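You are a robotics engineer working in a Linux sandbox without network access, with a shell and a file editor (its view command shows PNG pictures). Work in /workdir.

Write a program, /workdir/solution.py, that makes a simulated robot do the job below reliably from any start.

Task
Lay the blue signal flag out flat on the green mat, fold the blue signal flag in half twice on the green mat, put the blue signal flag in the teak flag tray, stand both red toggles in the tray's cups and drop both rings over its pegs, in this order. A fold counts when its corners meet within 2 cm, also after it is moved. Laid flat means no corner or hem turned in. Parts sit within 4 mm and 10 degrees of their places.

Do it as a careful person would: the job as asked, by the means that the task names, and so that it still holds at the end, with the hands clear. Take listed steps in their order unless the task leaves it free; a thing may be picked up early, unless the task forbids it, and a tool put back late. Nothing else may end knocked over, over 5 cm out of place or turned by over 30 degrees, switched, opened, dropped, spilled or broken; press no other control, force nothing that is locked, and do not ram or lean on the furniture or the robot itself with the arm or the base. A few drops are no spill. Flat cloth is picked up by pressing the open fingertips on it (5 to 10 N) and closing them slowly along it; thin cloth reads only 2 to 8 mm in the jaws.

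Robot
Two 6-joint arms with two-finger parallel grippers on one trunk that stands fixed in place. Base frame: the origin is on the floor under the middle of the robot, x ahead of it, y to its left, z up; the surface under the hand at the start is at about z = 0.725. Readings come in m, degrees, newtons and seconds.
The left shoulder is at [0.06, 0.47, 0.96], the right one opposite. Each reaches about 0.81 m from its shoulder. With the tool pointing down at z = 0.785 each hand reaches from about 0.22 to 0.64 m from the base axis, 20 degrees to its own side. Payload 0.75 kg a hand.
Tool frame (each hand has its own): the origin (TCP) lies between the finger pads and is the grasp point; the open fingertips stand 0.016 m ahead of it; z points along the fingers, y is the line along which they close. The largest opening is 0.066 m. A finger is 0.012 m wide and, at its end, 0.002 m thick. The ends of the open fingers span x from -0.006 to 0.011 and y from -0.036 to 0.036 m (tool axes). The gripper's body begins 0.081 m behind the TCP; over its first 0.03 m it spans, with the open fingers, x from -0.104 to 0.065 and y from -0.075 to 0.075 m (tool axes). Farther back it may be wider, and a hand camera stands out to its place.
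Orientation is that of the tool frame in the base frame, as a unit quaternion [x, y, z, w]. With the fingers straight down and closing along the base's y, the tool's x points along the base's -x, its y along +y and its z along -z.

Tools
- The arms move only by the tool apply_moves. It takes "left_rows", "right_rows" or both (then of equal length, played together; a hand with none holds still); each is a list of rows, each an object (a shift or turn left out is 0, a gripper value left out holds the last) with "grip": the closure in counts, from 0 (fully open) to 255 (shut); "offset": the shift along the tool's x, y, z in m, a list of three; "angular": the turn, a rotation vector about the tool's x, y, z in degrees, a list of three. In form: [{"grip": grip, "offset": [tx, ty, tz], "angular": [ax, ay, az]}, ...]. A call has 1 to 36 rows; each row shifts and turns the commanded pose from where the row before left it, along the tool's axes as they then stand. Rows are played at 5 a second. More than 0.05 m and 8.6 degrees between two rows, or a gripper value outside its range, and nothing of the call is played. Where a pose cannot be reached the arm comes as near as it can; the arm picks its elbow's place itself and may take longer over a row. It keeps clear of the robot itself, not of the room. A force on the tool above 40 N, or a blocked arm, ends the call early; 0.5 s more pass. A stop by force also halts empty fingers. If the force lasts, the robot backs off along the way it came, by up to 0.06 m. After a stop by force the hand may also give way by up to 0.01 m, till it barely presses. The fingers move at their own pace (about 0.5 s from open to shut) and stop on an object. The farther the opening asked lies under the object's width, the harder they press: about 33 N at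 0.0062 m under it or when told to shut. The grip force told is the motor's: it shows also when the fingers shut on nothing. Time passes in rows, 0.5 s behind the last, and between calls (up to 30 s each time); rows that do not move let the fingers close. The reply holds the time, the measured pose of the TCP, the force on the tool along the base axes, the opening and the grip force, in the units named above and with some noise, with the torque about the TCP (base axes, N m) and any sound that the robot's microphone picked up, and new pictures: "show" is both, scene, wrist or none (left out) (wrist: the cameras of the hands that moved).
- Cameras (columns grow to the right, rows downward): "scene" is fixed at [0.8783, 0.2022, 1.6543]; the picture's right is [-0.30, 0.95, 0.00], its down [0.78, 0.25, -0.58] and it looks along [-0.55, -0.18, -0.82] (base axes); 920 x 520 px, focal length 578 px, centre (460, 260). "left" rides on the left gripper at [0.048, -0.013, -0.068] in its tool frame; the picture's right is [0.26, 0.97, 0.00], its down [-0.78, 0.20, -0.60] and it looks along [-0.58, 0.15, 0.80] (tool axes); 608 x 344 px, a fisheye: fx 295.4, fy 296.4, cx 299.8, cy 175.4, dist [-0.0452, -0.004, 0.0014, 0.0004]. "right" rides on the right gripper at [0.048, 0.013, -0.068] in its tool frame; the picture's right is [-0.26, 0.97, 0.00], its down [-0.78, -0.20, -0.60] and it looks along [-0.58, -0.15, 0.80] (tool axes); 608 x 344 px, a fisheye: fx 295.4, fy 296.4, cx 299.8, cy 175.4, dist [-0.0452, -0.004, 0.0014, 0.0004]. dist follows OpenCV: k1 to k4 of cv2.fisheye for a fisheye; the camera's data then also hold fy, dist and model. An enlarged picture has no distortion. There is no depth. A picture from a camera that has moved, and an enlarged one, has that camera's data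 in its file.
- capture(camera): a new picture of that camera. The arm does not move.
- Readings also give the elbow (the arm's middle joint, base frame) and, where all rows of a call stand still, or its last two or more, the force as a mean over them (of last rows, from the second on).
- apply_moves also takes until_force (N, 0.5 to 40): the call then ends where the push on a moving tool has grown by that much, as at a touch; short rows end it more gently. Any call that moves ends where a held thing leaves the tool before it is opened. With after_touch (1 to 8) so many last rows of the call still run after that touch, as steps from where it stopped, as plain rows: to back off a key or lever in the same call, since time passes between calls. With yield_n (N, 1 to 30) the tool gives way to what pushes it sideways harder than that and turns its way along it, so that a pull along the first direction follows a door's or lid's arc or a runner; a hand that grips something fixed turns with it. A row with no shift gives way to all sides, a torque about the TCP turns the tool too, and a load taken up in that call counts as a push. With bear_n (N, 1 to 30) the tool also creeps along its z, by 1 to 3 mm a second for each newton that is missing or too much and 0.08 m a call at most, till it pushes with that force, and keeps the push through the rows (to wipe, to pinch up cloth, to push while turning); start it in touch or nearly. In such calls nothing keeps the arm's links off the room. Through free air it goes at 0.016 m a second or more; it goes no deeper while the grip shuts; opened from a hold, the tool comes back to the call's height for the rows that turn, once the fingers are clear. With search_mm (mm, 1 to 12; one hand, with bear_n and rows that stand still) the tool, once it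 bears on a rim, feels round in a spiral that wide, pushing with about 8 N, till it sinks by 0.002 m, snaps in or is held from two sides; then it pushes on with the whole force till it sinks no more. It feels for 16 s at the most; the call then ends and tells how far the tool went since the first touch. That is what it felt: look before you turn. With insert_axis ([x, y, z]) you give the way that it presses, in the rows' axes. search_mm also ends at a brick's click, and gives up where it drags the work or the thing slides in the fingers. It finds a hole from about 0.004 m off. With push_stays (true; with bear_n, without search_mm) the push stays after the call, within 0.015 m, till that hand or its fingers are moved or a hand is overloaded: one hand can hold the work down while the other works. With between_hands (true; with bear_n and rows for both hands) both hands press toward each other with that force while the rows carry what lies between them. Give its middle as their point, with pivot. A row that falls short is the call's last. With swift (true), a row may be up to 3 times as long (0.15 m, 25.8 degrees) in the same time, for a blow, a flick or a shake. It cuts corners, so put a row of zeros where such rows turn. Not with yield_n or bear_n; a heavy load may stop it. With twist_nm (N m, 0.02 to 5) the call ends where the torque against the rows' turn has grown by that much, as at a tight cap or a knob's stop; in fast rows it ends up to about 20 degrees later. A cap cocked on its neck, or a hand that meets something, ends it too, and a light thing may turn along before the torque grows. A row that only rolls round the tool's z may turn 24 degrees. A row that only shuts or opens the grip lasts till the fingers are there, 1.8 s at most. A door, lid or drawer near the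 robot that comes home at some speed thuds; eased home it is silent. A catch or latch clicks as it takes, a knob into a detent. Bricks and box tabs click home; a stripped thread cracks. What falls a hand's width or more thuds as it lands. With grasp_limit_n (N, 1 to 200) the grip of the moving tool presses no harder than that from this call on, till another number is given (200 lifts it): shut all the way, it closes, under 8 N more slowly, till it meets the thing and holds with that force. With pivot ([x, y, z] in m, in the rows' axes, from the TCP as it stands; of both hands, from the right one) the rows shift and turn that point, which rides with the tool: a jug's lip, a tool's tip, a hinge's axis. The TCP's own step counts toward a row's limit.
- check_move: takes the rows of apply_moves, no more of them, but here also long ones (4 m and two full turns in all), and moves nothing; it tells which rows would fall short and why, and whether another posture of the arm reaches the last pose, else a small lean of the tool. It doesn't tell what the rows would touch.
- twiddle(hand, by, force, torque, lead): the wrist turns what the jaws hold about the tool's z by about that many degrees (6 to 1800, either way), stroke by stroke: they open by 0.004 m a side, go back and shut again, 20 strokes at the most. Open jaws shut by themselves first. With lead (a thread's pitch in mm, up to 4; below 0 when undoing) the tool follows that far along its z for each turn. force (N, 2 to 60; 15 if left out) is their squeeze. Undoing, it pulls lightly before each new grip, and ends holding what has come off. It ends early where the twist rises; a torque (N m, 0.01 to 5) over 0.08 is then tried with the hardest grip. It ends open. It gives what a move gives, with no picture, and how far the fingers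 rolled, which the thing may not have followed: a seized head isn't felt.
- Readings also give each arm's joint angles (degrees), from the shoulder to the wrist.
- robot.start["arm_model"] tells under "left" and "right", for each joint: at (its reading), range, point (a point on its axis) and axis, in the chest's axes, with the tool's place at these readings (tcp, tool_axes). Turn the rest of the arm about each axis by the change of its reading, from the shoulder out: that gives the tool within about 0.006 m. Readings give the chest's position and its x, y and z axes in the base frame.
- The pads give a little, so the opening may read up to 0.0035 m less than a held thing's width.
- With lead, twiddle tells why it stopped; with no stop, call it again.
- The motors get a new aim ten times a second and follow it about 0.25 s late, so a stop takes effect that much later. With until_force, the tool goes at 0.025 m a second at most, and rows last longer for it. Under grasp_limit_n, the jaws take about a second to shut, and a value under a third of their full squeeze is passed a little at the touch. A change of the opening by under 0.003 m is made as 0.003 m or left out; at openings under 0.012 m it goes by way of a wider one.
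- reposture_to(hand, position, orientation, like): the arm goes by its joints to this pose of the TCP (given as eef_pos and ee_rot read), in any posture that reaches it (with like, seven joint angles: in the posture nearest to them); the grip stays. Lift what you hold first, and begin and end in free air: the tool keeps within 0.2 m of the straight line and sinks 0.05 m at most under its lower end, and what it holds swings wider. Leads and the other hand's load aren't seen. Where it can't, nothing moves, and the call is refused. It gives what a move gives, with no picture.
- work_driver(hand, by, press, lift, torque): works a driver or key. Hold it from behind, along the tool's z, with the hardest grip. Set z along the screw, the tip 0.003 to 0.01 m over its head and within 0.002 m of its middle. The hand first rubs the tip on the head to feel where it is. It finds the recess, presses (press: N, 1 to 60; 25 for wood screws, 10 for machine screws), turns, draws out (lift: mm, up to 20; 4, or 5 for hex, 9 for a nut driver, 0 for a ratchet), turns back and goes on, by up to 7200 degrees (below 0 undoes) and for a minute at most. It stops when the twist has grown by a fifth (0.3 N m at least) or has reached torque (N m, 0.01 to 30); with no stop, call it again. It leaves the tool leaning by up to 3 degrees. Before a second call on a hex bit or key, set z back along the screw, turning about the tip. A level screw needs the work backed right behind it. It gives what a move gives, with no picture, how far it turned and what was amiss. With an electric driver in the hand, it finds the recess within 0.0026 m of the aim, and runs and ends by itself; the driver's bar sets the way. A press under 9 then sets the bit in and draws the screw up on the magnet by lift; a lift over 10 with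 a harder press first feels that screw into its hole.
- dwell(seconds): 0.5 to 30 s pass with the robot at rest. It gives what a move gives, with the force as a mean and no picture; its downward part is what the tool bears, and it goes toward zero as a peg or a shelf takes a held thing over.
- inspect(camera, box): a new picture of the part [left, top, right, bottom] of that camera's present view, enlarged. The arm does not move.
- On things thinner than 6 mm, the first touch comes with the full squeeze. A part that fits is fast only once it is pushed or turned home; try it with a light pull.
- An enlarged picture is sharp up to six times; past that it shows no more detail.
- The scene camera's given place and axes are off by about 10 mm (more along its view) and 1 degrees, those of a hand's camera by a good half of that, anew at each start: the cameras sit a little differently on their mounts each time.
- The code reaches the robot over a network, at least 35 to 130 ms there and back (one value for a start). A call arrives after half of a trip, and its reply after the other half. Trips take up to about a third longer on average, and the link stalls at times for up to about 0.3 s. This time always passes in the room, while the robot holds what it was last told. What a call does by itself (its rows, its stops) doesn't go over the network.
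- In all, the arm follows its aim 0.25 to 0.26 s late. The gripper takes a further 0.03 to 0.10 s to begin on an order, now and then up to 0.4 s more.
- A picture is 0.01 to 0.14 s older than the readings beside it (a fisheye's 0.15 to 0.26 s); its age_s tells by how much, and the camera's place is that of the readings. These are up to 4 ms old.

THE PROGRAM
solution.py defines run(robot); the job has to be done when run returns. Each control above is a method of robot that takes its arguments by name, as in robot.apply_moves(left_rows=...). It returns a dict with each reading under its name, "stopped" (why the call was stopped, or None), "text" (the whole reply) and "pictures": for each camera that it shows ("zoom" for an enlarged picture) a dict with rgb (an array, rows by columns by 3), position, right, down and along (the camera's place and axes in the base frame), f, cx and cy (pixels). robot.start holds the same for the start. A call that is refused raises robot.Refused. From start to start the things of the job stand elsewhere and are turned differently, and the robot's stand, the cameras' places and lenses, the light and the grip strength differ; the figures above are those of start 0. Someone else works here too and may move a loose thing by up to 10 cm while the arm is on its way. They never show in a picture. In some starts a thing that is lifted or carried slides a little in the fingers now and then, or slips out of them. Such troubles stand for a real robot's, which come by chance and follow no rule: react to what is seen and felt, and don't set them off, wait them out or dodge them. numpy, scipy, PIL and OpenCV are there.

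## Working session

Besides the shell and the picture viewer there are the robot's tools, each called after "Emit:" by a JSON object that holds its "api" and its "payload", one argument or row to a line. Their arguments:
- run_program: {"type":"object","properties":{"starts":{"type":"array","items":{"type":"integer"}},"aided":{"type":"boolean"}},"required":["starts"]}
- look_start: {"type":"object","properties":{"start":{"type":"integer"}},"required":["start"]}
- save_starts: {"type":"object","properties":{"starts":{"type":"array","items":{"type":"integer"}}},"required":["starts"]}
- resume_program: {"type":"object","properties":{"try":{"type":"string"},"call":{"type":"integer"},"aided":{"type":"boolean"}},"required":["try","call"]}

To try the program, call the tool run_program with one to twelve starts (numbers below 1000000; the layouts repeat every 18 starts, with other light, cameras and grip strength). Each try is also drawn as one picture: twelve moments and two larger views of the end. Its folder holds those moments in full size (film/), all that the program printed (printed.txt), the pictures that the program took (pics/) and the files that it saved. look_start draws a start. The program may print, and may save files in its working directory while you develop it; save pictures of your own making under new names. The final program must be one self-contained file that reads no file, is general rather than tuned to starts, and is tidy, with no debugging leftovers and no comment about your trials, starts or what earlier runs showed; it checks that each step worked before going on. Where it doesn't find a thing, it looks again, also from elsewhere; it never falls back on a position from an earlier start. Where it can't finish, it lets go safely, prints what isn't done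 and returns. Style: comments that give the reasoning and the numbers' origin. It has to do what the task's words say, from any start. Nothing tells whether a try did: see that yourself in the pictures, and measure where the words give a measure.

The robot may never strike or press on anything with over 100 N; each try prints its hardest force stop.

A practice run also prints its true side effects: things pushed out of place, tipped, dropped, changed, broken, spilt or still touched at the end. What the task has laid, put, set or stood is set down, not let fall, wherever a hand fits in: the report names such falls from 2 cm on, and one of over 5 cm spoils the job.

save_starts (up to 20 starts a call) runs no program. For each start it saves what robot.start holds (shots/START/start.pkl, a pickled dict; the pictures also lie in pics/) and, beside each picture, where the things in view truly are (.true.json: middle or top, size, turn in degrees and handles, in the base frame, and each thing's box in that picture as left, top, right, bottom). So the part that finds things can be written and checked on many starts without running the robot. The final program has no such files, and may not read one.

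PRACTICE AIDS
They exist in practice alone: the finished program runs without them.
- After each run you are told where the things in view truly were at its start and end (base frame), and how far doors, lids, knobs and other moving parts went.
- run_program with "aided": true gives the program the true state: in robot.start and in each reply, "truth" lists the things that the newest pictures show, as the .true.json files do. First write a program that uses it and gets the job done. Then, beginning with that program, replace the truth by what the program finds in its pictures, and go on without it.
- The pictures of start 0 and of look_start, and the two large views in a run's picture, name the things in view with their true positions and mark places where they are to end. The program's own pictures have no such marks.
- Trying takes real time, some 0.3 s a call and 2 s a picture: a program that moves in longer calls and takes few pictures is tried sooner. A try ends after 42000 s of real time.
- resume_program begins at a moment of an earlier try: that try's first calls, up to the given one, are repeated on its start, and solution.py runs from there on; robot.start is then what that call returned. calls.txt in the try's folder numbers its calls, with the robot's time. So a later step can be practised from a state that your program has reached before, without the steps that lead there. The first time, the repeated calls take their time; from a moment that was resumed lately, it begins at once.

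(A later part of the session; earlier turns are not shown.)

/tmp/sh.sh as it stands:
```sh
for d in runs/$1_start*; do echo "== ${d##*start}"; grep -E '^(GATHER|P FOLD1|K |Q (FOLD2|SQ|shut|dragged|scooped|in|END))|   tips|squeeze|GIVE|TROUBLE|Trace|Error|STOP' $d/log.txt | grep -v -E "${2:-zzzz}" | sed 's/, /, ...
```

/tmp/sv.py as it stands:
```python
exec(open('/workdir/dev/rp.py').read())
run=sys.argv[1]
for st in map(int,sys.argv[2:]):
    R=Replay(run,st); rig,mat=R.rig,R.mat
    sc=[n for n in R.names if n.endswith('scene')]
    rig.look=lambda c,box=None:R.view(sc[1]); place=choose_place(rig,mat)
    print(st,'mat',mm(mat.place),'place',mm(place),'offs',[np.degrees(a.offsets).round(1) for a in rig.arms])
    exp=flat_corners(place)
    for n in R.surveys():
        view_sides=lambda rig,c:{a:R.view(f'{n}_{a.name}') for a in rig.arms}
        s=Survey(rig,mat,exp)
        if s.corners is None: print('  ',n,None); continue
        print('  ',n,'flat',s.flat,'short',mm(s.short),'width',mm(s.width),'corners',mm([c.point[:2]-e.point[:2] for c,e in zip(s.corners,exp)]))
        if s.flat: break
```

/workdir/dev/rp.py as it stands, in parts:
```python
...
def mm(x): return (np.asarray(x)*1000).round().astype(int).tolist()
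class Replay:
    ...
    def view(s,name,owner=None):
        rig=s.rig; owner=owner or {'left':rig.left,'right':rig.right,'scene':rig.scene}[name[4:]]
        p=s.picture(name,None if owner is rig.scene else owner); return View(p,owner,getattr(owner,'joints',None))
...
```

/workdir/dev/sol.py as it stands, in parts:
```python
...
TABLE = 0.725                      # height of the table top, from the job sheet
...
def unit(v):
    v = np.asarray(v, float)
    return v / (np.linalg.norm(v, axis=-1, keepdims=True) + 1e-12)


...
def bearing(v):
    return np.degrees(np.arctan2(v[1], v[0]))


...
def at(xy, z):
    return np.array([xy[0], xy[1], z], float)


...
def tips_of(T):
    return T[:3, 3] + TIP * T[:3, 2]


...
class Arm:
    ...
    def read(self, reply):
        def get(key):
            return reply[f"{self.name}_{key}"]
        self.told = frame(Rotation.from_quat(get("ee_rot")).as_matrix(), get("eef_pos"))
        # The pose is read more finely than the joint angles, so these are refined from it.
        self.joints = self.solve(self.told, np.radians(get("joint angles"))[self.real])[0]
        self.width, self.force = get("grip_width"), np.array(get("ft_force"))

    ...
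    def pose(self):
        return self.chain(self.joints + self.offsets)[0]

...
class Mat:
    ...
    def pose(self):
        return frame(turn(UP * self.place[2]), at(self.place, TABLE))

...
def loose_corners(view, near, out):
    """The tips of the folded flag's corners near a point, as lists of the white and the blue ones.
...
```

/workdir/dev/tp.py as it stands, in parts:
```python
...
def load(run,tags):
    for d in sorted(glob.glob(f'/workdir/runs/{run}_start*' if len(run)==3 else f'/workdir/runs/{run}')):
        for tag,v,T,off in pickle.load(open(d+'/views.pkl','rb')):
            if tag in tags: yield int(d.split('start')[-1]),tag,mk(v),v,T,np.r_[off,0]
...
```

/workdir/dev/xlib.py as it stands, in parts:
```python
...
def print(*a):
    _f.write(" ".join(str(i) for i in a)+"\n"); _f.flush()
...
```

```bash
cd /workdir; grep -h "^P FOLD1" runs/061_start*/log.txt runs/060_start*/log.txt | cut -c1-150; grep -h "^Q FOLD2" runs/061_start*/log.txt | cut -c1-150; ls dev/*.py | tr '\n' ' '; cat shots/264/pics/000_scene.true.json | python3 -c "import json,sys; print([t for t in json.load(sys.stdin)['things'] if 'signal' in t['name']])"
```

```text
P FOLD1   t63 L short/in/z [-6, 8] [3, 15] R [-1, 0] [0, 1] at [442, 171] [445, -209] 0.45 0.743
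P FOLD1   t61 L short/in/z [-3, 10] [2, 12] R [9, -5] [0, 0] at [449, 164] [455, -214] 0.49 0.745
P FOLD1   t62 L short/in/z [5, 5] [3, 13] R [1, 1] [0, 1] at [455, 215] [442, -163] 0.46 0.741
P FOLD1   t57 L short/in/z [-10, 10] [3, 13] R [-2, 0] [0, 1] at [440, 161] [445, -219] 0.45 0.748
P FOLD1   t59 L short/in/z [6, 3] [3, 14] R [-6, 3] [0, 1] at [455, 154] [444, -224] 0.47 0.745
P FOLD1   t63 L short/in/z [3, 10] [3, 17] R [2, -2] [0, 0] at [445, 162] [454, -216] 0.46 0.745
P FOLD1   t60 L short/in/z [7, 9] [3, 12] R [10, -4] [0, 0] at [453, 161] [457, -218] 0.49 0.741
P FOLD1   t63 L short/in/z [-3, 6] [3, 16] R [-5, 0] [0, 1] at [447, 216] [448, -162] 0.48 0.745
P FOLD1   t63 L short/in/z [5, 6] [3, 11] R [1, 1] [0, 1] at [459, 156] [449, -222] 0.47 0.741
P FOLD1   t65 L short/in/z [0, 9] [3, 16] R [-5, 2] [0, 0] at [456, 216] [445, -162] 0.47 0.741
P FOLD1   t67 L short/in/z [1, 6] [3, 12] R [-3, 3] [0, 1] at [449, 157] [445, -222] 0.43 0.745
P FOLD1   t57 L short/in/z [2, 8] [2, 16] R [-1, 1] [0, 0] at [455, 217] [451, -162] 0.45 0.745
P FOLD1   t65 L short/in/z [-5, 16] [3, 12] R [5, -2] [0, 0] at [451, 168] [450, -211] 0.46 0.744
P FOLD1   t60 L short/in/z [1, 8] [3, 12] R [2, -2] [0, 0] at [451, 162] [453, -217] 0.47 0.743
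P FOLD1   t60 L short/in/z [-2, 9] [3, 11] R [-1, -2] [0, 0] at [450, 219] [442, -160] 0.47 0.741
P FOLD1   t55 L short/in/z [0, 5] [3, 11] R [-3, 3] [0, 0] at [447, 158] [444, -220] 0.44 0.743
P FOLD1   t64 L short/in/z [2, 6] [3, 12] R [3, 1] [0, 1] at [449, 157] [442, -222] 0.47 0.741
P FOLD1   t60 L short/in/z [4, 8] [4, 14] R [4, -2] [0, 0] at [450, 162] [449, -216] 0.45 0.744
P FOLD1   t62 L short/in/z [3, 7] [3, 11] R [2, -2] [0, 0] at [448, 157] [448, -222] 0.46 0.744
P FOLD1   t64 L short/in/z [5, 4] [3, 13] R [5, 2] [0, 1] at [448, 216] [446, -163] 0.47 0.742
P FOLD1   t61 L short/in/z [8, 3] [3, 12] R [-7, 4] [0, 0] at [458, 154] [443, -225] 0.47 0.746
P FOLD1   t58 L short/in/z [-2, 4] [3, 12] R [-6, -1] [0, 1] at [450, 218] [441, -161] 0.47 0.745
P FOLD1   t63 L short/in/z [8, 3] [3, 13] R [-7, 3] [0, 0] at [457, 154] [445, -224] 0.48 0.744
Q FOLD2   t103 MAX 25 H 25 at [425,-6] [[-1,-7,5],[-7,12,9],[7,6,0],[1,-12,12]] top 0.755 w66.0 w20.0 
Q FOLD2   t102 MAX 20 H 19 at [455,-23] [[7,2,10],[-7,8,10],[-5,-1,6],[4,-8,16]] top 0.764 w66.0 w20.0 
Q FOLD2   t115 MAX 22 H 21 at [431,83] [[7,-6,4],[-6,11,8],[1,5,1],[-2,-9,13]] top 0.762 w20.2 w65.6 
Q FOLD2   t96 MAX 39 H 38 at [438,-34] [[-12,9,12],[3,0,8],[20,-12,4],[-10,2,17]] top 0.76 w65.9 w20.2 
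Q FOLD2   t104 MAX 46 H 45 at [451,-30] [[0,4,5],[-11,14,5],[18,-21,1],[-8,4,14]] top 0.757 w65.8 w20.2 
Q FOLD2   t103 MAX 72 H 71 at [441,-21] [[-16,17,7],[-4,12,4],[34,-34,1],[-16,6,14]] top 0.753 w65.9 w20.0 
Q FOLD2   t113 MAX 26 H 26 at [440,-26] [[12,-5,5],[-4,6,8],[-9,10,5],[0,-10,13]] top 0.759 w66.0 w19.7 
Q FOLD2   t107 MAX 42 H 42 at [428,79] [[14,-12,6],[-19,15,8],[-5,11,2],[10,-15,14]] top 0.766 w20.4 w65.9 
Q FOLD2   t100 MAX 31 H 31 at [445,-19] [[4,6,5],[-9,9,4],[10,-16,1],[-5,2,12]] top 0.761 w65.5 w19.9 
Q FOLD2   t105 MAX 46 H 46 at [447,87] [[-5,6,6],[-8,16,6],[21,-20,1],[-7,-1,14]] top 0.755 w20.1 w65.7 
Q FOLD2   t118 MAX 19 H 15 at [456,-47] [[1,-2,6],[-1,8,9],[8,-3,2],[-7,-2,13]] top 0.751 w65.7 w20.0 
Q FOLD2   t106 MAX 31 H 30 at [429,83] [[2,14,5],[-6,-4,1],[7,-16,0],[-2,5,14]] top 0.765 w20.3 w66.0 
dev/an12.py dev/beam.py dev/build.py dev/cal1.py dev/cal2.py dev/cal3.py dev/cal4.py dev/cal5.py dev/carve.py dev/chain.py dev/col.py dev/devtools.py dev/dry10.py dev/dry6.py dev/dry7.py dev/dry8.py dev/dry9.py dev/e_ab.py dev/e_flag.py dev/e_fold.py dev/e_lift.py dev/e_pinch.py dev/e_sq.py dev/e_sq2.py dev/e_time.py dev/f1.py dev/fake.py dev/final_062.py dev/full.py dev/g1.py dev/g2.py dev/layouts.py dev/lint.py dev/meas.py dev/mont.py dev/p1.py dev/p2.py dev/p3.py dev/plan2.py dev/replay.py dev/rp.py dev/sheet.py dev/sol.py dev/stiff.py dev/stiff2.py dev/t_cal.py dev/t_corner.py dev/t_hair.py dev/t_side.py dev/t_tray.py dev/tp.py dev/vis.py dev/x1.py dev/x10.py dev/x11.py dev/x12.py dev/x13.py dev/x14.py dev/x15.py dev/x16.py dev/x17.py dev/x18.py dev/x2.py dev/x3.py dev/x4.py dev/x5.py dev/x6.py dev/x7.py dev/x8.py dev/x9.py dev/xc2.py dev/xc3.py dev/xcommon.py dev/xlib.py dev/y1.py dev/y10.py dev/y2.py dev/y3.py dev/y4.py dev/y4_old.py dev/y5.py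 dev/y6.py dev/y7.py dev/y8.py dev/y9.py dev/ycommon.py dev/z1.py dev/z2.py dev/zcommon.py [{'name': 'blue signal flag', 'centre': [0.416, 0.12, 0.732], 'corners': [[0.566, 0.197, 0.725], [0.277, 0.241, 0.725], [0.268, -0.013, 0.736], [0.568, -0.005, 0.725]], 'top_z': 0.755, 'own_corners': [[0.277, 0.241, 0.725], [0.268, -0.013, 0.736], [0.568, -0.005, 0.725], [0.572, 0.19, 0.727]], 'lies_open': 0.63, 'box': [347, 239, 526, 425]}]
```

```bash
cd /workdir; grep -il "revers\|outward swing\|mirror" dev/*.py runs/*/solution.py | sed 's/_start.*//' | sort -u | tr '\n' ' '; ls -la --time-style=+%d_%H:%M dev/*.py dev/*.md *.md *.txt 2>/dev/null | awk '{print $6,$7}' | sort | tr '\n' ' '; grep -n -i "revers" dev/*.py | head
```

```text
dev/final_062.py dev/sol.py runs/004 runs/005 runs/006 runs/007 runs/008 runs/009 runs/010 runs/011 runs/012 runs/013 runs/014 runs/015 runs/016 runs/017 runs/020 runs/021 runs/022 runs/023 runs/024 runs/025 runs/026 runs/027 runs/029 runs/030 runs/031 runs/032 runs/033 runs/034 runs/035 runs/036 runs/037 runs/038 runs/039 runs/040 runs/041 runs/042 runs/043 runs/044 runs/045 runs/046 runs/047 runs/048 runs/049 runs/050 runs/051 runs/052 runs/053 runs/054 runs/055 runs/056 runs/057 runs/058 runs/059 runs/060 runs/061 runs/062 28_17:38 dev/sheet.py 28_17:42 dev/mont.py 28_17:50 dev/xlib.py 28_17:51 dev/cal1.py 28_17:51 dev/cal2.py 28_17:51 dev/vis.py 28_17:54 dev/x1.py 28_18:00 dev/cal4.py 28_18:01 dev/cal3.py 28_18:01 dev/cal5.py 28_18:01 dev/replay.py 28_18:02 dev/x2.py 28_18:13 dev/stiff.py 28_18:15 dev/x3.py 28_18:40 dev/x4.py 28_19:10 dev/layouts.py 28_19:10 dev/stiff2.py 28_19:12 dev/x5.py 28_19:57 dev/carve.py 28_20:01 dev/col.py 28_20:05 dev/x6.py 28_20:35 dev/beam.py 28_20:37 dev/plan2.py 28_20:41 dev/x7.py 28_21:41 dev/x8.py 28_22:04 dev/x9.py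 28_22:58 dev/an12.py 28_23:03 dev/fake.py 28_23:03 dev/x10.py 28_23:54 dev/x11.py 29_00:29 dev/x12.py 29_02:00 dev/x13.py 29_02:59 dev/x14.py 29_03:46 dev/x15.py 29_03:46 dev/xcommon.py 29_04:29 dev/xc2.py 29_04:34 dev/x16.py 29_05:07 dev/x17.py 29_05:36 dev/x18.py 29_05:36 dev/xc3.py 29_06:23 dev/meas.py 29_06:26 dev/build.py 29_06:26 dev/t_tray.py 29_06:27 dev/t_corner.py 29_06:27 dev/t_hair.py 29_06:29 dev/y1.py 29_07:12 dev/t_side.py 29_07:19 dev/t_cal.py 29_07:25 dev/y2.py 29_08:06 dev/y3.py 29_08:18 dev/lint.py 29_09:23 dev/y4.py 29_10:09 dev/y4_old.py 29_10:11 dev/y5.py 29_11:05 dev/y6.py 29_11:05 dev/ycommon.py 29_11:34 dev/y7.py 29_12:25 dev/y8.py 29_12:44 dev/y9.py 29_13:11 dev/y10.py 29_13:47 dev/chain.py 29_13:48 dev/z1.py 29_13:48 dev/zcommon.py 29_14:29 dev/dry6.py 29_14:29 dev/z2.py 29_15:05 dev/p1.py 29_15:19 dev/p2.py 29_15:25 dev/tp.py 29_15:36 dev/p3.py 29_16:12 dev/dry7.py 29_16:12 dev/f1.py 29_17:03 dev/g1.py 29_18:10 dev/dry8.py 29_18:10 dev/g2.py 29_19:19 dev/full.py 29_20:37 dev/e_lift.py 29_20:41 dev/e_pinch.py 29_21:32 dev/dry10.py 29_21:32 dev/e_ab.py 29_23:54 dev/e_time.py 30_02:23 dev/e_flag.py 30_03:15 dev/e_sq.py 30_03:35 dev/e_sq2.py 30_04:22 dev/devtools.py 30_04:23 dev/dry9.py 30_06:56 dev/e_fold.py 30_06:56 dev/final_062.py 30_06:56 dev/sol.py 30_08:07 dev/rp.py 
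```

```bash
cd /workdir; cat src/46_tray_sight.py | head -60; cat /tmp/ed.py; cat > /tmp/t264.py <<'EOF'
exec(open('/workdir/dev/rp.py').read())
R=Replay('062',264); rig=R.rig
for n,z in (('106','107'),('124','125'),('141','142'),('157','158')):
    v=R.view(n+'_left'); zoom=R.view(z+'_zoom',rig.left)
    near=at(tips_of(rig.left.pose),TABLE); out=-unit(-rig.left.pose[:3,0]*[1,1,0]); near=near+0.005*out
    W,B=loose_corners(zoom,near,out); print(n,mm(near),round(bearing(out)),mm([p-near for p in W]),mm([p-near for p in B]))
EOF
python3 /tmp/t264.py; tail -25 runs/062_start268/calls.txt | tr '\n' ';'; ls runs/062_start268/pics | grep png | tail -14 | tr '\n' ' '
```

```text
# ---------------------------------------------------------------- seeing rigid things

class Outline:
    """The rim of a mask in a picture, as points where its rays meet the table."""

    def __init__(self, view, mask, is_ground, depth=0.0):
        """Only those rims count behind which the mask goes on for the given depth."""
        p, n = edges(smooth(255 * mask, 1.2), 25)
        size = np.array(mask.shape[::-1])
        keep = np.all((p > 5) & (p < size - 6), axis=1) & is_ground(sample(smooth(view.rgb), p - 4 * n))
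        points = view.on_level(p, TABLE)
        if depth:
            along = unit(view.on_level(p + n[:, ::-1] * [-1, 1], TABLE) - points)
            keep &= sample(mask * 1.0, view.pixels(points + depth * np.cross(UP, along))) > 0.5
        self.points = points[keep][::2, :2]
        self.eye = view.eye

    def misses(self, body):
        """How far each point lies outside the shadow that a convex body casts from the camera."""
        shadow = self.eye + (body - self.eye) * ((TABLE - self.eye[2]) / (body[:, 2:] - self.eye[2]))
        hull = shadow[cv2.convexHull(shadow[:, :2].astype(np.float32), returnPoints=False)[:, 0], :2]
        normals = unit((np.roll(hull, -1, 0) - hull)[:, ::-1] * [1, -1])
        return (self.points @ normals.T - np.sum(hull * normals, 1)).max(1)


def fit_body(outlines, body, guess, scales):
    """The numbers for which body(numbers) fits the outlines, and the share of points that agree."""
    def misses(x):
        return np.concatenate([o.misses(body(x)) for o in outlines])
    x = np.array(guess, float)
    if len(misses(x)) < 15:
        return x, 0.0
    for scale in scales:
        x = least_squares(misses, x, loss="cauchy", f_scale=scale, x_scale="jac", max_nfev=25).x
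    return x, np.mean(np.abs(misses(x)) < 2 * scales[-1])


def box_corners(low, high):
    return np.array(list(itertools.product(*zip(low, high))), float)


class Tray:
    """The tray's place: middle x, y and turn. Its axes are ahead (away from its ledge) and left.

    All its measures were taken from close pictures.
    """
    BODY = np.vstack([box_corners([-0.0925, -0.125, 0], [0.1425, 0.125, 0.032]),
                      box_corners([-0.1425, -0.123, 0], [-0.0925, 0.123, 0.006])])
    FLOOR = 0.006                  # the top of its floor and of its ledge
    SEATS = 0.010                  # the height at which toggles and rings rest
    INSIDE = np.array([0.025, 0.0, FLOOR])
    HALF_INSIDE = np.array([0.1115, 0.119])
    CUPS = np.array([[-0.1155, 0.033, 0.023], [-0.1155, 0.093, 0.023]])
    PEGS = np.array([[-0.1155, -0.093, 0.033], [-0.1155, -0.033, 0.033]])

    def __init__(self, place):
        self.place = np.array(place, float)
        self.pose = frame(turn(UP * self.place[2]), at(self.place, TABLE))
        self.yaw = np.degrees(self.place[2])

def sub(path, old, new, count=1):
    s=open(path).read()
    assert s.count(old)>=1, (path, old[:60])
    open(path,'w').write(s.replace(old,new,count))
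def cut(path, start, end, new=''):
    s=open(path).read(); i=s.index(start); j=s.index(end,i) if end else len(s)
    open(path,'w').write(s[:i]+new+s[j:])
106 [425, 116, 725] 53 [[1, -18, 0]] [[17, -23, 0], [37, -54, 0]]
124 [460, 93, 725] 52 [[-21, 19, 0], [-10, 20, 0]] [[-4, 16, 0], [-6, 4, 0]]
141 [458, 112, 725] 53 [[-7, 16, 0], [2, 16, 0]] [[8, 1, 0]]
157 [464, 127, 725] 52 [[0, 16, 0], [7, 18, 0]] [[-67, 40, 0], [10, 17, 0], [9, 7, 0]]
323 427.4 s apply_moves;324 428.2 s apply_moves;325 429.1 s apply_moves;326 430.4 s apply_moves;327 431.6 s apply_moves;328 433.1 s apply_moves;329 433.2 s capture;330 435.3 s apply_moves;331 437.0 s apply_moves;332 437.1 s inspect;333 437.5 s inspect;334 438.8 s apply_moves;335 438.9 s inspect;336 439.3 s inspect;337 441.2 s apply_moves;338 441.4 s inspect;339 444.1 s apply_moves;340 444.2 s inspect;341 445.6 s apply_moves;342 446.5 s apply_moves;343 447.3 s apply_moves;344 449.0 s apply_moves;345 450.1 s apply_moves;346 451.4 s apply_moves;347 453.0 s apply_moves;354_right.png 356_zoom.png 357_zoom.png 367_scene.png 368_right.png 369_right.png 370_zoom.png 371_zoom.png 373_zoom.png 374_zoom.png 375_left.png 376_zoom.png 377_left.png 378_zoom.png 
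```

```bash
cd /workdir; ls; wc -l src/*.py; diff -r src src_062 && echo same; ls /tmp/ed.py /tmp/sv.py /tmp/td.py /tmp/sq3.py /tmp/sh.sh
```

```text
dev
pics
runs
shots
solution.py
src
src_058
src_062
src_old
src_old2
src_old3
src_old4
src_old5
src_old6
src_old7
start0
    18 src/00_head.py
   236 src/10_geom.py
   288 src/20_arm.py
    28 src/25_clear.py
   198 src/30_calib.py
   120 src/40_touch.py
   175 src/45_flag_sight.py
    99 src/46_tray_sight.py
   169 src/47_part_sight.py
    94 src/50_tray.py
   144 src/60_flag.py
   356 src/65_fold.py
   255 src/70_parts.py
    47 src/90_run.py
  2227 total
same
/tmp/ed.py
/tmp/sh.sh
/tmp/sq3.py
/tmp/sv.py
/tmp/td.py
```

```bash
cd /workdir; cat src/60_flag.py
```

```text
# ---------------------------------------------------------------- spreading the flag

AHEAD, LEFT = np.array([1.0, 0.0, 0.0]), np.array([0.0, 1.0, 0.0])


def choose_place(rig, mat):
    """Where to spread the flag, as (near hem, middle line): on the mat and clear of the board."""
    things = wooden_things(rig.look(rig.scene))
    board = [part[:, 1].min() for part in things if part[:, 1].min() > mat.place[1]]
    clutter = min(board, default=mat.place[1] + MAT[1] / 2) - 0.012
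    room = (MAT[1] - FLAG[1]) / 2 - 0.012
    # Both hands reach best near the robot's middle line, but one of them has to reach the flag's middle.
    best = 0.03 if mat.place[1] > 0.02 else -0.03
    middle = min(np.clip(best, mat.place[1] - room, mat.place[1] + room), clutter - FLAG[1] / 2)
    return np.array([mat.place[0] - FLAG[0] / 2 + 0.005, max(middle, mat.place[1] - room)])


def flat_corners(place):
    return corners_from([at(place + [FLAG[0] / 2, 0] + way[:2] * FLAG / 2, TABLE) for way in DIAGONALS])


def view_sides(rig, corners):
    """Each hand's picture of its side of the flag."""
    hems = {rig.left: (corners[0], corners[3]), rig.right: (corners[1], corners[2])}

    def poses(apart):
        return {arm: lookout(arm, (a.spot(0.02, 0.05) + b.spot(0, 0.05)) / 2 + apart * arm.side * LEFT,
                             0.28, -arm.side * 100) for arm, (a, b) in hems.items()}
    # Over a flag that is bunched up, the two hands would meet.
    apart = first_good(np.arange(0, 0.16, 0.01), lambda apart: hand_gap(*poses(apart).values()) > 0.03)
    return rig.peer(poses(apart), jaws={arm: JAW for arm in hems})


def shortfalls(corners):
    """How much shorter than the flag's own its left, near, right and far hems measure."""
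    points = np.array([corner.point for corner in corners])
    return np.tile(FLAG, 2) - np.linalg.norm(points - np.roll(points, 1, 0), axis=1)


class Survey:
    """The flag as the hands see it from both sides; its corners are None if they do not."""

    def __init__(self, rig, mat, expected):
        views, sides = view_sides(rig, expected), [rig.left, rig.right, rig.right, rig.left]
        dbg('keep', rig, 'sides', *views.values())
        middle = np.mean([corner.point for corner in expected], axis=0)
        self.borders = {arm: Border(view, middle + LEFT * arm.side * 0.13, np.array([0.24, 0.16]), 0.001, mat)
                        for arm, view in views.items()}
        tips = [self.borders[arm].extreme(way) for arm, way in zip(sides, DIAGONALS)]
        self.corners, self.flat = None, False
        if any(tip is None for tip in tips):
            return
        self.corners = corners_from(tips)
        self.width = sum(border.extreme(arm.side * LEFT)[1] * arm.side for arm, border in self.borders.items())
        # The far left tip curls up and so seems to lie 6 mm farther off than it does.
        self.short = shortfalls(self.corners) + [0.006, 0, 0.002, 0]
        exact = [corner.seen(views[arm], 0.04, (0.14, 0.08)) for corner, arm in zip(self.corners, sides)]
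        dbg('corners', rig, 'outer', self.corners)
        dbg('corners', rig, 'exact', exact)
        # A corner that is turned in would leave a gap; one that only curls up moves 12 mm at most.
        whole = all(corner is None or np.linalg.norm(tip - corner.point) < 0.016
                    for tip, corner in zip(tips, exact))
        exact = corners_from([tip if corner is None else corner.point for tip, corner in zip(tips, exact)])
        # The old pleats leave waves that take up some 15 mm of the width even when it is drawn taut.
        across = np.abs(shortfalls(exact)[1::2])
        dbg('log', 'short', mm(self.short), mm(across), whole, 'width', mm(self.width))
        if whole and self.short[::2].max() < 0.011 and across.max() < 0.026 and across.sum() < 0.04:
            self.corners, self.flat = exact, True


def spread(rig, survey, place, station):
    """Press on both side hems and draw them to where they belong.

    The station counts from the near corners, or back from the far ones if it is negative.
    """
    force, goals, hems, ends = 6.0, {}, {}, {}
    pair = survey.corners[:2] if station > 0 else survey.corners[:1:-1]
    # On the left the fingers have to stay on the white strip, clear of the pleats.
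    for arm, corner, inset in zip(rig.arms, pair, (0.015, 0.022)):
        out = arm.side * np.sign(station) * np.cross(UP, corner.along)
        first, second = (corner.spot(abs(station) + s * JAW, 0) for s in (-0.5, 0.5))
        first, second = (p + out * survey.borders[arm].bulge(p, out) for p in (first, second))
        hems[arm] = (first + second) / 2, arm.side * np.sign(station) * unit(np.cross(UP, second - first))
        spot = hems[arm][0] - inset * hems[arm][1]
        goals[arm] = tips_at(spot, leaning(arm, [spot + UP * 0.05], bearing(-hems[arm][1]), 15))
    rig.travel(lifted(goals, 0.05), 0.05)
    press(rig, goals, force, {arm: JAW for arm in goals}, 0.008)
    for arm, (hem, out) in hems.items():
        # Taut cloth would rise in a ridge between the hands, so each leaves 5 mm of slack.
        y = place[1] + arm.side * (FLAG[1] / 2 - 0.005 - (hem - tips_of(arm.pose)) @ out)
        end = at([place[0] + 0.004 + station % FLAG[0], y], TABLE)
        ends[arm] = tips_at(end, leaning(arm, [end], -arm.side * 90, 15))
    drag(rig, ends, force)
    let_up(rig, rig.arms)


def draw_out(rig, survey, place, arm):
    """Pull a ruck out of this arm's side: the other hand takes the near hem, this one the far hem."""
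    force, other = 6.0, rig.other(arm)
    near, far = survey.corners[::3] if arm is rig.left else survey.corners[1:3]
    # The other hand reaches 0.16 m across the robot's middle line.
    inset = max(0.04, arm.side * near.point[1] - 0.16)
    own, opposite = survey.short[::2] if arm is rig.left else survey.short[2::-2]
    gain = own + (opposite - own) * inset / FLAG[1] - 0.003
    back = np.clip(near.point[0] - place[0], 0, gain)
    spots = {other: near.spot(0.025, inset), arm: far.spot(0.03, inset)}
    ways = {other: -back * near.along, arm: (gain - back) * near.along}
    goals = {a: tips_at(p, leaning(a, [p + UP * 0.05, p + ways[a]], a.outward(p), 6)) for a, p in spots.items()}
    # The hands go there and back in turn, for their ways cross.
    for a in (arm, other):
        rig.travel({a: shifted(goals[a], UP * 0.05)}, 0.05, jaws={a: 0.02})
    press(rig, goals, force, {a: 0.02 for a in goals}, 0.008)
    drag(rig, {a: shifted(a.pose, ways[a]) for a in goals}, force)
    let_up(rig, rig.arms)
    retire(rig, [other])


def lay_flat(rig, mat, place):
    """Bring the flag to lie flat at the place, and return its corners."""
    expected, target = None, place + [FLAG[0] / 2, 0]
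    for _ in range(9):
        if expected is None:
            retire(rig, rig.arms)
            expected = rough_flag(rig, mat) or flat_corners(place)
        survey = Survey(rig, mat, expected)
        dbg('state', rig, f'flat={survey.flat}', [])
        if survey.corners is None:
            expected = None
            continue
        middle = np.mean([corner.point for corner in survey.corners], axis=0)[:2]
        if survey.flat and np.abs(middle - target).max() < 0.025:
            return survey.corners
        left, near, right, far = survey.short
        if survey.width < FLAG[1] - 0.06 or survey.flat:
            # The white strip shows widest a little short of the middle.
            spread(rig, survey, place, 0.135)
        elif 0.011 < max(left, right) < 0.06 and max(near, far) < 0.04:
            # On a side that is shorter still, the two hands would meet.
            draw_out(rig, survey, place, rig.left if left > right else rig.right)
        else:
            # The end is taken that is drawn in most, from the sides or toward the middle.
            spread(rig, survey, place, 0.07 if near - far + 2 * (middle[0] - target[0]) > 0 else -0.07)
        expected = flat_corners(place)
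    raise Trouble("the flag does not lie flat")
```

```bash
cd /workdir; cat src/65_fold.py
```

```text
# ---------------------------------------------------------------- folding the flag

# Both folds are made alike: the middle line is pinched up, the two halves hang down
# side by side, and a quick swing lays them down trailing behind the hand. So the
# corners meet by symmetry, and no fingertip has to part one thin layer from another.

FOLD_LINE = 0.33       # where the first fold is laid down: the hands stay clear of the platform
# One row each: the way still to go, the height, and how far the hand leans the way it goes.
# The way shrinks faster than the height, so the hems touch down trailing and do not roll under.
FIRST_SWING = [(0.113, 0.115, 22), (0.032, 0.052, 16), (0.006, 0.025, 9), (0.0, 0.014, 6)]
SECOND_SWING = [(0.16, 0.13, 20), (0.07, 0.058, 4), (0.035, 0.022, -8)]
# The lift before the second swing: the share of the way to the swing's start, and the height.
SECOND_LIFT = [(0, 0.02), (0, 0.06), (0.05, 0.11), (0.2, 0.155), (0.45, 0.185), (0.72, 0.198), (0.92, 0.198),
               (1, 0.19)]


def swing(rig, rows):
    """Play one pose a row, fast enough for the hanging cloth to trail as it lands."""
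    rig.run({arm: arm.line(poses, [1] * len(poses)) for arm, poses in rows.items()}, swift=True, free=False)


def release(rig, poses, opening=0.015, back=0.045):
    """Lower the fold to these poses, open a little and draw the fingers off it along their length."""
    rig.move(poses, 0.06, grasp_limit_n=200)
    rig.hold(list(poses), 2, jaws={arm: opening for arm in poses})
    rig.move({arm: shifted(T, -back * T[:3, 2]) for arm, T in poses.items()}, 0.08)


def take_up(rig, arms):
    """Take the push off after a pinch and firm the grip; tells whether there is cloth in it."""
    rig.run({arm: [arm.joints] for arm in arms}, push={arm: -UP for arm in arms}, grasp_limit_n=20)
    dbg('grip', rig, arms)
    return has_cloth(arms)


def first_fold(rig, corners, place):
    """Double the flat flag, far hem on near hem. Tells whether the hands kept their hold."""
    arms, opening, force, goals = rig.arms, 0.044, 9.0, {}
    # The pinches are made a little beyond the middle, by as much as brings the corners level in the
    # end: the far left one curls up and so falls short, the far right one is drawn out under the rest.
    for arm, near, far, beyond in zip(arms, corners, corners[::-1], (0.002, 0.005)):
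        along, length = unit(far.point - near.point), np.linalg.norm(far.point - near.point)
        inward = -arm.side * np.cross(UP, along)
        spot = near.point + (min(length, FLAG[0]) / 2 + beyond) * along + 0.016 * inward
        goals[arm] = tips_at(spot, leaning(arm, [spot + UP * 0.04], bearing(inward), 5))
    rig.travel(lifted(goals, 0.04), 0.05, jaws={arm: opening for arm in arms})
    press(rig, goals, force, {arm: opening for arm in arms}, 0.006)
    dbg('aim', rig, goals)
    pinch(rig, goals, force, opening)
    dbg('pinched', rig)
    taken = {arm: arm.pose for arm in arms}
    span = min(np.linalg.norm(tips_of(taken[rig.left]) - tips_of(taken[rig.right])) + 0.003, FLAG[1] - 0.034)
    # Each half hangs 0.128 m, and its hem clears the mat by 33 mm when the swing begins.
    height, start = (FLAG[0] - opening) / 2 + 0.033, FOLD_LINE + 0.258

    def hands(x, height, tilt):
        return {arm: tips_at([x, place[1] + arm.side * span / 2, TABLE + height],
                             tilted(attitude(-arm.side * 90, 5), -AHEAD, tilt)) for arm in arms}

    def by_arm(steps):
        return {arm: [step[arm] for step in steps] for arm in arms}

    if take_up(rig, arms):
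        x = np.mean([tips_of(T)[0] for T in taken.values()])
        rig.move(by_arm([lifted(taken, 0.03), hands(x, height, 0), hands(start, height, 25)]), 0.12, rest=3)
    if not has_cloth(arms):
        release(rig, lifted(taken, 0.012))
        return False
    # The swing stops 30 mm short; the slow rest of the way draws the layers straight.
    swing(rig, by_arm([hands(FOLD_LINE + 0.03 + way, height, tilt) for way, height, tilt in FIRST_SWING]))
    release(rig, hands(FOLD_LINE, 0.006, -22))
    return True


def open_corners(rig, outline):
    """The points of the doubled flag's left and right open corners, or None if it does not lie straight."""
    expected = {rig.left: outline[3], rig.right: outline[2]}
    views = rig.peer({arm: tips_at(c.spot(0.015, 0.0, 0.062), attitude(bearing(c.inward), 12))
                      for arm, c in expected.items()}, 0.05, jaws={arm: JAW for arm in expected})
    dbg('keep', rig, 'layers', *views.values())
    left, right = (c.seen(views[arm], lengths=(0.08, 0.07)) for arm, c in expected.items())
    if left and right and abs(np.linalg.norm(left.point - right.point) - FLAG[1]) < 0.014:
        return left.point, right.point
    return None


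def set_astride(rig, arm, goal, force, opening):
    """Bear on the flag with the fingertips within 2 mm of their goal across it, for that counts twice."""
    aim = goal
    for attempt in range(3):
        press(rig, {arm: aim}, force, {arm: opening}, 0.012)
        miss = (tips_of(arm.pose) - tips_of(goal)) * [1, 1, 0]
        dbg('aim2', rig, arm, goal)
        if abs(miss[1]) < 0.002 or attempt == 2:
            return miss
        aim = shifted(aim, -0.6 * miss)
        let_up(rig, [arm])


def pinch_middle(rig, arm, spot, R):
    """Pinch up both layers of the doubled flag at this spot on its middle line.

    One stroke of the jaws often leaves the lower layer behind, so a first one
    only gathers a low ruck, and the second one takes that along.
    Returns the width that is then left to hang down.
    """
    opening, gather, force, goal = JAW - 0.001, 0.03, 10.0, tips_at(spot, R)
    miss = set_astride(rig, arm, goal, force, opening)
    stroke(rig, {arm: goal}, force, {arm: closing(opening, opening - gather)})
    dbg('clamp', rig, arm, 0, 0)
    # The fingertips stay low while they open, or they would come down unevenly on the ruck's flanks.
    rig.run({arm: [arm.joints] * 2}, push={arm: -UP})
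    goal = tips_at(tips_of(arm.pose) - miss, R)
    rig.move({arm: shifted(goal, UP * 0.009)}, 0.04)
    rig.hold([arm], 3, jaws={arm: opening})
    rig.move({arm: shifted(goal, UP * 0.005)}, 0.03)
    rig.move({arm: goal}, 0.03, free=False)
    bear(rig, [arm], force)
    dbg('aim', rig, {arm: goal})
    dbg('clamp', rig, arm, 0, 0)
    pinch(rig, {arm: goal}, force, opening)
    take_up(rig, [arm])
    dbg('clamp', rig, arm, 0, 0)
    return FLAG[1] - gather - opening


def second_fold(rig, mat, arm, left, right):
    """Double the flag again, given its open corners. Returns where it then lies, or None."""
    yaw = bearing(left - right) - 90
    # The pinch is near the middle of the doubled flag's depth, so that it hangs straight.
    spot = (left + right) / 2 - 0.06 * heading(yaw) + 0.004 * LEFT
    R = leaning(arm, [spot + UP * 0.05], yaw)
    rig.travel({arm: tips_at(spot + UP * 0.05, R), rig.other(arm): resting_place(rig.other(arm))}, 0.07,
               jaws={arm: JAW - 0.001})
    # The swing is made for what one pinch leaves hanging, and shrinks with that.
    scale = pinch_middle(rig, arm, spot, R) / (FLAG[1] - JAW)
    taken, lean, stride = tips_of(arm.pose), lean_of(R), (1 + scale) / 2 * LEFT

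    def hand(xy, height, tilt, askew=0.0):
        def pose(give):
            R = tilted(attitude(askew * yaw, askew * lean), -LEFT, tilt - arm.side * give)
            return tips_at(at(xy, TABLE + max(height * scale, min(height, 0.022))), R)
        return pose(first_good(range(0, 50, 2), lambda give: arm.stretch(pose(give)) < REACH - 0.01))

    # The fold is laid down well on the mat, where this arm reaches both ends of the 0.275 m swing.
    end = at([max(0.365, mat.place[0] - 0.085), -0.05 if arm is rig.left else -0.15], TABLE)
    rows = [hand(taken + share * (end + 0.275 * stride - taken), height, share * 30, 1 - share)
            for share, height in SECOND_LIFT]
    rows += [hand(end + way * stride, height, tilt) for way, height, tilt in SECOND_SWING]
    # Given time, the hanging layers would sag apart; so lift and swing are one motion.
    if has_cloth([arm]):
        swing(rig, {arm: rows})
    if not has_cloth([arm]):
        release(rig, {arm: shifted(arm.pose, UP * 0.01)})
        return None
    release(rig, {arm: hand(end, 0.008, -22)}, 0.02, 0.055)
    dbg('shape', rig, 'FOLD2')
    return end + 0.075 * stride


def fold_flag(rig, mat, keeper):
    """Lay the flag flat and fold it twice; returns where the folded flag lies."""
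    retire(rig, rig.arms)
    place = choose_place(rig, mat)
    for _ in range(4):
        keeper.find()
        keeper.make_room(0.32, place[1] - FLAG[1] / 2 - 0.012)
        if first_fold(rig, lay_flat(rig, mat, place), place):
            break
    else:
        raise Trouble("the flag slips from the fingers")
    dbg('pairs', rig, 'FOLD1')
    # The roll of the fold takes up some cloth, so the open hems lie 117 mm beyond the fingers.
    outline = corners_from([at([FOLD_LINE + 0.049, place[1]] + way[:2] * [0.068, FLAG[1] / 2], TABLE)
                            for way in DIAGONALS])
    arm = rig.right if place[1] < 0 else rig.left
    for _ in range(6):
        corners = open_corners(rig, outline)
        middle = corners and second_fold(rig, mat, arm, *corners)
        if middle is not None:
            bundle = folded_flag(rig, middle)
            dbg('log', 'folded size', mm(np.ptp(bundle.points, axis=0)))
            if np.ptp(bundle.points, axis=0).max() < 0.6 * FLAG[1]:
                join_corners(rig, bundle, TABLE, fresh=True)
                return bundle.middle
        # A ruck is drawn out as it was from the flat flag; both layers go with the fingertips.
        survey = Survey(rig, mat, outline)
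        if survey.corners:
            spread(rig, survey, [FOLD_LINE - 0.019, place[1]], 0.08)
    raise Trouble("the second fold does not come about")


# ---------------------------------------------------------------- bringing the corners together

# The fingertips come down on a slant, which strokes curled tips outward instead of folding them in:
# the height, the way still to go outward, and the speed.
SLANT = [(0.04, 0.014, 0.15), (0.02, 0.014, 0.07), (0.009, 0.007, 0.04), (0.0005, 0.0, 0.03)]


def folded_flag(rig, middle):
    """The folded flag as the right hand sees it about here."""
    arm = rig.right
    for turned in (-45, 0, -90):
        # The fingers hide least when they are nearly shut, and turned away from the flag's corners.
        view = rig.peer({arm: lookout(arm, middle, 0.29, turned, -5), rig.left: resting_place(rig.left)},
                        jaws={arm: 0.012})[arm]
        dbg('keep', rig, 'bundle', view)
        bundle = Bundle(view, middle)
        if bundle.corner is not None:
            return bundle
        if len(bundle.points):
            middle = bundle.middle
    raise Trouble("the folded flag is not to be found")


def view_tips(rig, arm, near, out):
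    """The white and the blue tips of the folded flag's corners near a point, from close by."""
    # The left hand looks at them from outside, the right one over the flag.
    point, room = near + UP * 0.06 - arm.side * 0.005 * out, np.array([0.07, 0.07, 0])
    pose = tips_at(point, leaning(arm, [point], bearing(-arm.side * out), 12))
    view = rig.peer({arm: pose, rig.other(arm): resting_place(rig.other(arm))}, 0.06, jaws={arm: JAW})[arm]
    zoom = rig.close_up(arm, view, box_corners(near - room, near + room))
    dbg('keep', rig, 'tips', view, zoom)
    return loose_corners(zoom, near, out)


def squeeze(rig, arm, first, second, out):
    """Set a fingertip on each of two corners and shut the jaws; returns where the corners then lie.

    Each corner swings about the flag's middle. The hand draws outward meanwhile,
    or the cloth would only buckle and spring back.
    """
    apart, square = np.linalg.norm(first - second), unit(np.cross(first - second, UP))
    force, opening = 9.0, np.clip(apart + 0.006, 0.026, JAW)
    # Corners that the jaws cannot span are taken farther in, where they are wider.
    spot, pull = (first + second) / 2 - max(0.009, (apart - 0.048) / 2) * out, 0.4 * opening * out
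    R = leaning(arm, [spot + pull + UP * 0.03], bearing(-arm.side * square * np.sign(square @ out)), 10)
    # A leaning fingertip touches with the edge that lies 8.5 mm off the tool's axis.
    goal = tips_at(at(spot - 0.0085 * R[:, 0], spot[2]), R)
    dbg('squeezing', rig, arm, opening, out, R, spot)
    for height, back, speed in SLANT:
        rig.move({arm: shifted(resting(goal), UP * height - out * back)}, speed, free=back > 0,
                 jaws={arm: opening})
    bear(rig, [arm], force)
    stroke(rig, {arm: goal}, force, {arm: [[opening]]})
    dbg('aim', rig, {arm: goal})
    dbg('shape', rig, 'down')
    start = tips_of(arm.pose)
    for share in np.linspace(0, 1, 4 if opening > 0.03 else 3)[1:]:
        width = opening + share * (0.003 - opening)
        if rig.move({arm: tips_at(at(start + share * pull, tips_of(arm.pose)[2]), R)}, 0.03,
                    push={arm: force * (0.4 * out - UP)}, jaws={arm: width})["stopped"]:
            arm.push = np.zeros(3)
            bear(rig, [arm], force)
        stroke(rig, {arm: goal}, force, {arm: [[width]]})
    rig.run({arm: [arm.joints] * 2}, push={arm: -UP}, jaws={arm: 0.012})
    rig.move({arm: [shifted(arm.pose, UP * h) for h in (0.004, 0.008, 0.035)]}, 0.1)
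    dbg('shape', rig, 'SQ')
    return (first + second) / 2 + pull


def widest_pair(tips, out):
    """The two tips that lie farthest apart side by side, or None.

    A squeeze does not help corners that lie one behind the other.
    """
    def gap(pair):
        return abs((pair[0] - pair[1]) @ np.cross(UP, out))
    pairs = [pair for pair in itertools.combinations(tips, 2)
             if gap(pair) > max(0.6 * abs((pair[0] - pair[1]) @ out), 0.009)]
    return max(pairs, key=gap, default=None)


def join_corners(rig, bundle, level, fresh=False):
    """See that the folded flag's four corners meet; it lies on this level.

    A fresh fold is squeezed at least once, for a tip may lie hidden under the white strip.
    """
    near, out, apart = at(bundle.corner, level), bundle.out, None
    for squeezes_left in (3, 2, 1, 0):
        # The left hand works square to its arm here, so it gains no reach by leaning.
        outside = tips_at(near + 0.02 * out + UP * 0.04, attitude(bearing(-out) - 20, 10))
        arm = rig.left if rig.left.stretch(outside) < REACH - 0.008 else rig.right
        whites, blues = view_tips(rig, arm, near, out)
        dbg('tips', rig, near, whites, blues)
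        if not whites:
            bundle = folded_flag(rig, bundle.middle)
            near, out = at(bundle.corner, level), bundle.out
            continue
        apart = max(np.linalg.norm(a - b) for a, b in itertools.product(whites + blues, repeat=2))
        # The uppermost tip curls up and so trails; the fingertip has to land behind it.
        whites = [tip - 0.004 * out for tip in whites]
        pair = widest_pair(whites + blues, out)
        if fresh and pair is None:
            pair = whites[0], whites[0] + 0.018 * np.cross(UP, out) - 0.003 * out
        # Curled tips stand up to 12 mm above the lowest, which leaves 16 of the 20 mm allowed.
        if pair is None or not squeezes_left or apart < 0.016 and not fresh:
            break
        near, fresh = squeeze(rig, arm, *pair, out), False
    if apart is None:
        raise Trouble("the flag's corners are not to be seen")
    # A raised tip seems up to 15 mm farther off than it is.
    if apart > 0.035:
        raise Trouble("the flag's corners do not meet")
    if apart > 0.02:
        print(f"The flag's corners may not quite meet: they seem {apart * 1000:.0f} mm apart.")


# ---------------------------------------------------------------- putting the flag into the tray

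def scoop(rig, edge, yaw):
    """Take all layers at the second fold: one fingertip holds them down, the other slides under."""
    arm, opening, force = rig.right, 0.056, 6.0

    def axes(yaw):
        return leaning(arm, [edge + UP * 0.05 + heading(yaw + 90) * (opening - 0.012)], yaw)
    # Far to the left the hand rather turns outward than leans by over 16 degrees.
    yaw = first_good([yaw, yaw + 15, yaw + 30], lambda yaw: lean_of(axes(yaw)) < 17)
    across = heading(yaw + 90)
    goal = dipped(tips_at(edge + across * (opening / 2 - 0.012), axes(yaw)), -across, 0.0007, opening)
    rig.travel({arm: shifted(goal, UP * 0.06)}, 0.07, jaws={arm: opening})
    press(rig, {arm: goal}, force, {arm: opening}, 0.025)
    stroke(rig, {arm: goal}, force, {arm: [[opening]]})
    rig.move({arm: tips_at(tips_of(arm.pose) + across * (opening - 0.005) / 2, goal[:3, :3])}, 0.016,
             push={arm: -force * UP}, jaws={arm: 0}, rest=2)
    rig.run({arm: [arm.joints]}, push={arm: -UP})
    dbg('shape', rig, 'scooped')
    return has_cloth([arm])


def stow_flag(rig, keeper, middle):
    """Draw the folded flag by its fold over the tray's left wall, till all of it lies inside."""
    arm = rig.right
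    for _ in range(5):
        tray = keeper.find()
        bundle = folded_flag(rig, middle)
        middle, inside = bundle.middle, tray.holds(bundle.points, 0.003).mean()
        dbg('log', 'bundle', mm(middle[:2]), 'inside', inside.round(3))
        dbg('shape', rig, 'seen')
        if inside > 0.99:
            return join_corners(rig, bundle, TABLE + Tray.FLOOR)
        yaw = tray.yaw if inside > 0.2 else 0.0
        own = (bundle.points - middle) @ turn(UP * np.radians(yaw))
        edge = middle + heading(yaw + 90) * own[np.abs(own[:, 0]) < 0.015, 1].min()
        edge[2] += Tray.FLOOR * tray.holds(edge)
        if scoop(rig, edge, yaw):
            # Left of the tray's middle, height, and how far the hand leans the way it goes.
            steps = [(0.16, 0.07, 20), (0.06, 0.055, 20), (-0.06, 0.035, 5), (-0.06, 0.016, 0)]
            now = apply(inverse(tray.pose), tips_of(arm.pose))[1]
            path = [tips_at(tray.world([Tray.INSIDE[0], min(left, now), height]),
                            tilted(attitude(tray.yaw), -tray.pose[:3, 1], tilt)) for left, height, tilt in steps]
            rig.move({arm: [shifted(arm.pose, UP * 0.03)] + path}, 0.1)
            dbg('shape', rig, 'in')
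            middle = at(tips_of(arm.pose), TABLE) + 0.08 * tray.pose[:3, 1]
        rig.hold([arm], 2, jaws={arm: 0.024})
    raise Trouble("the flag does not go into the tray")
```

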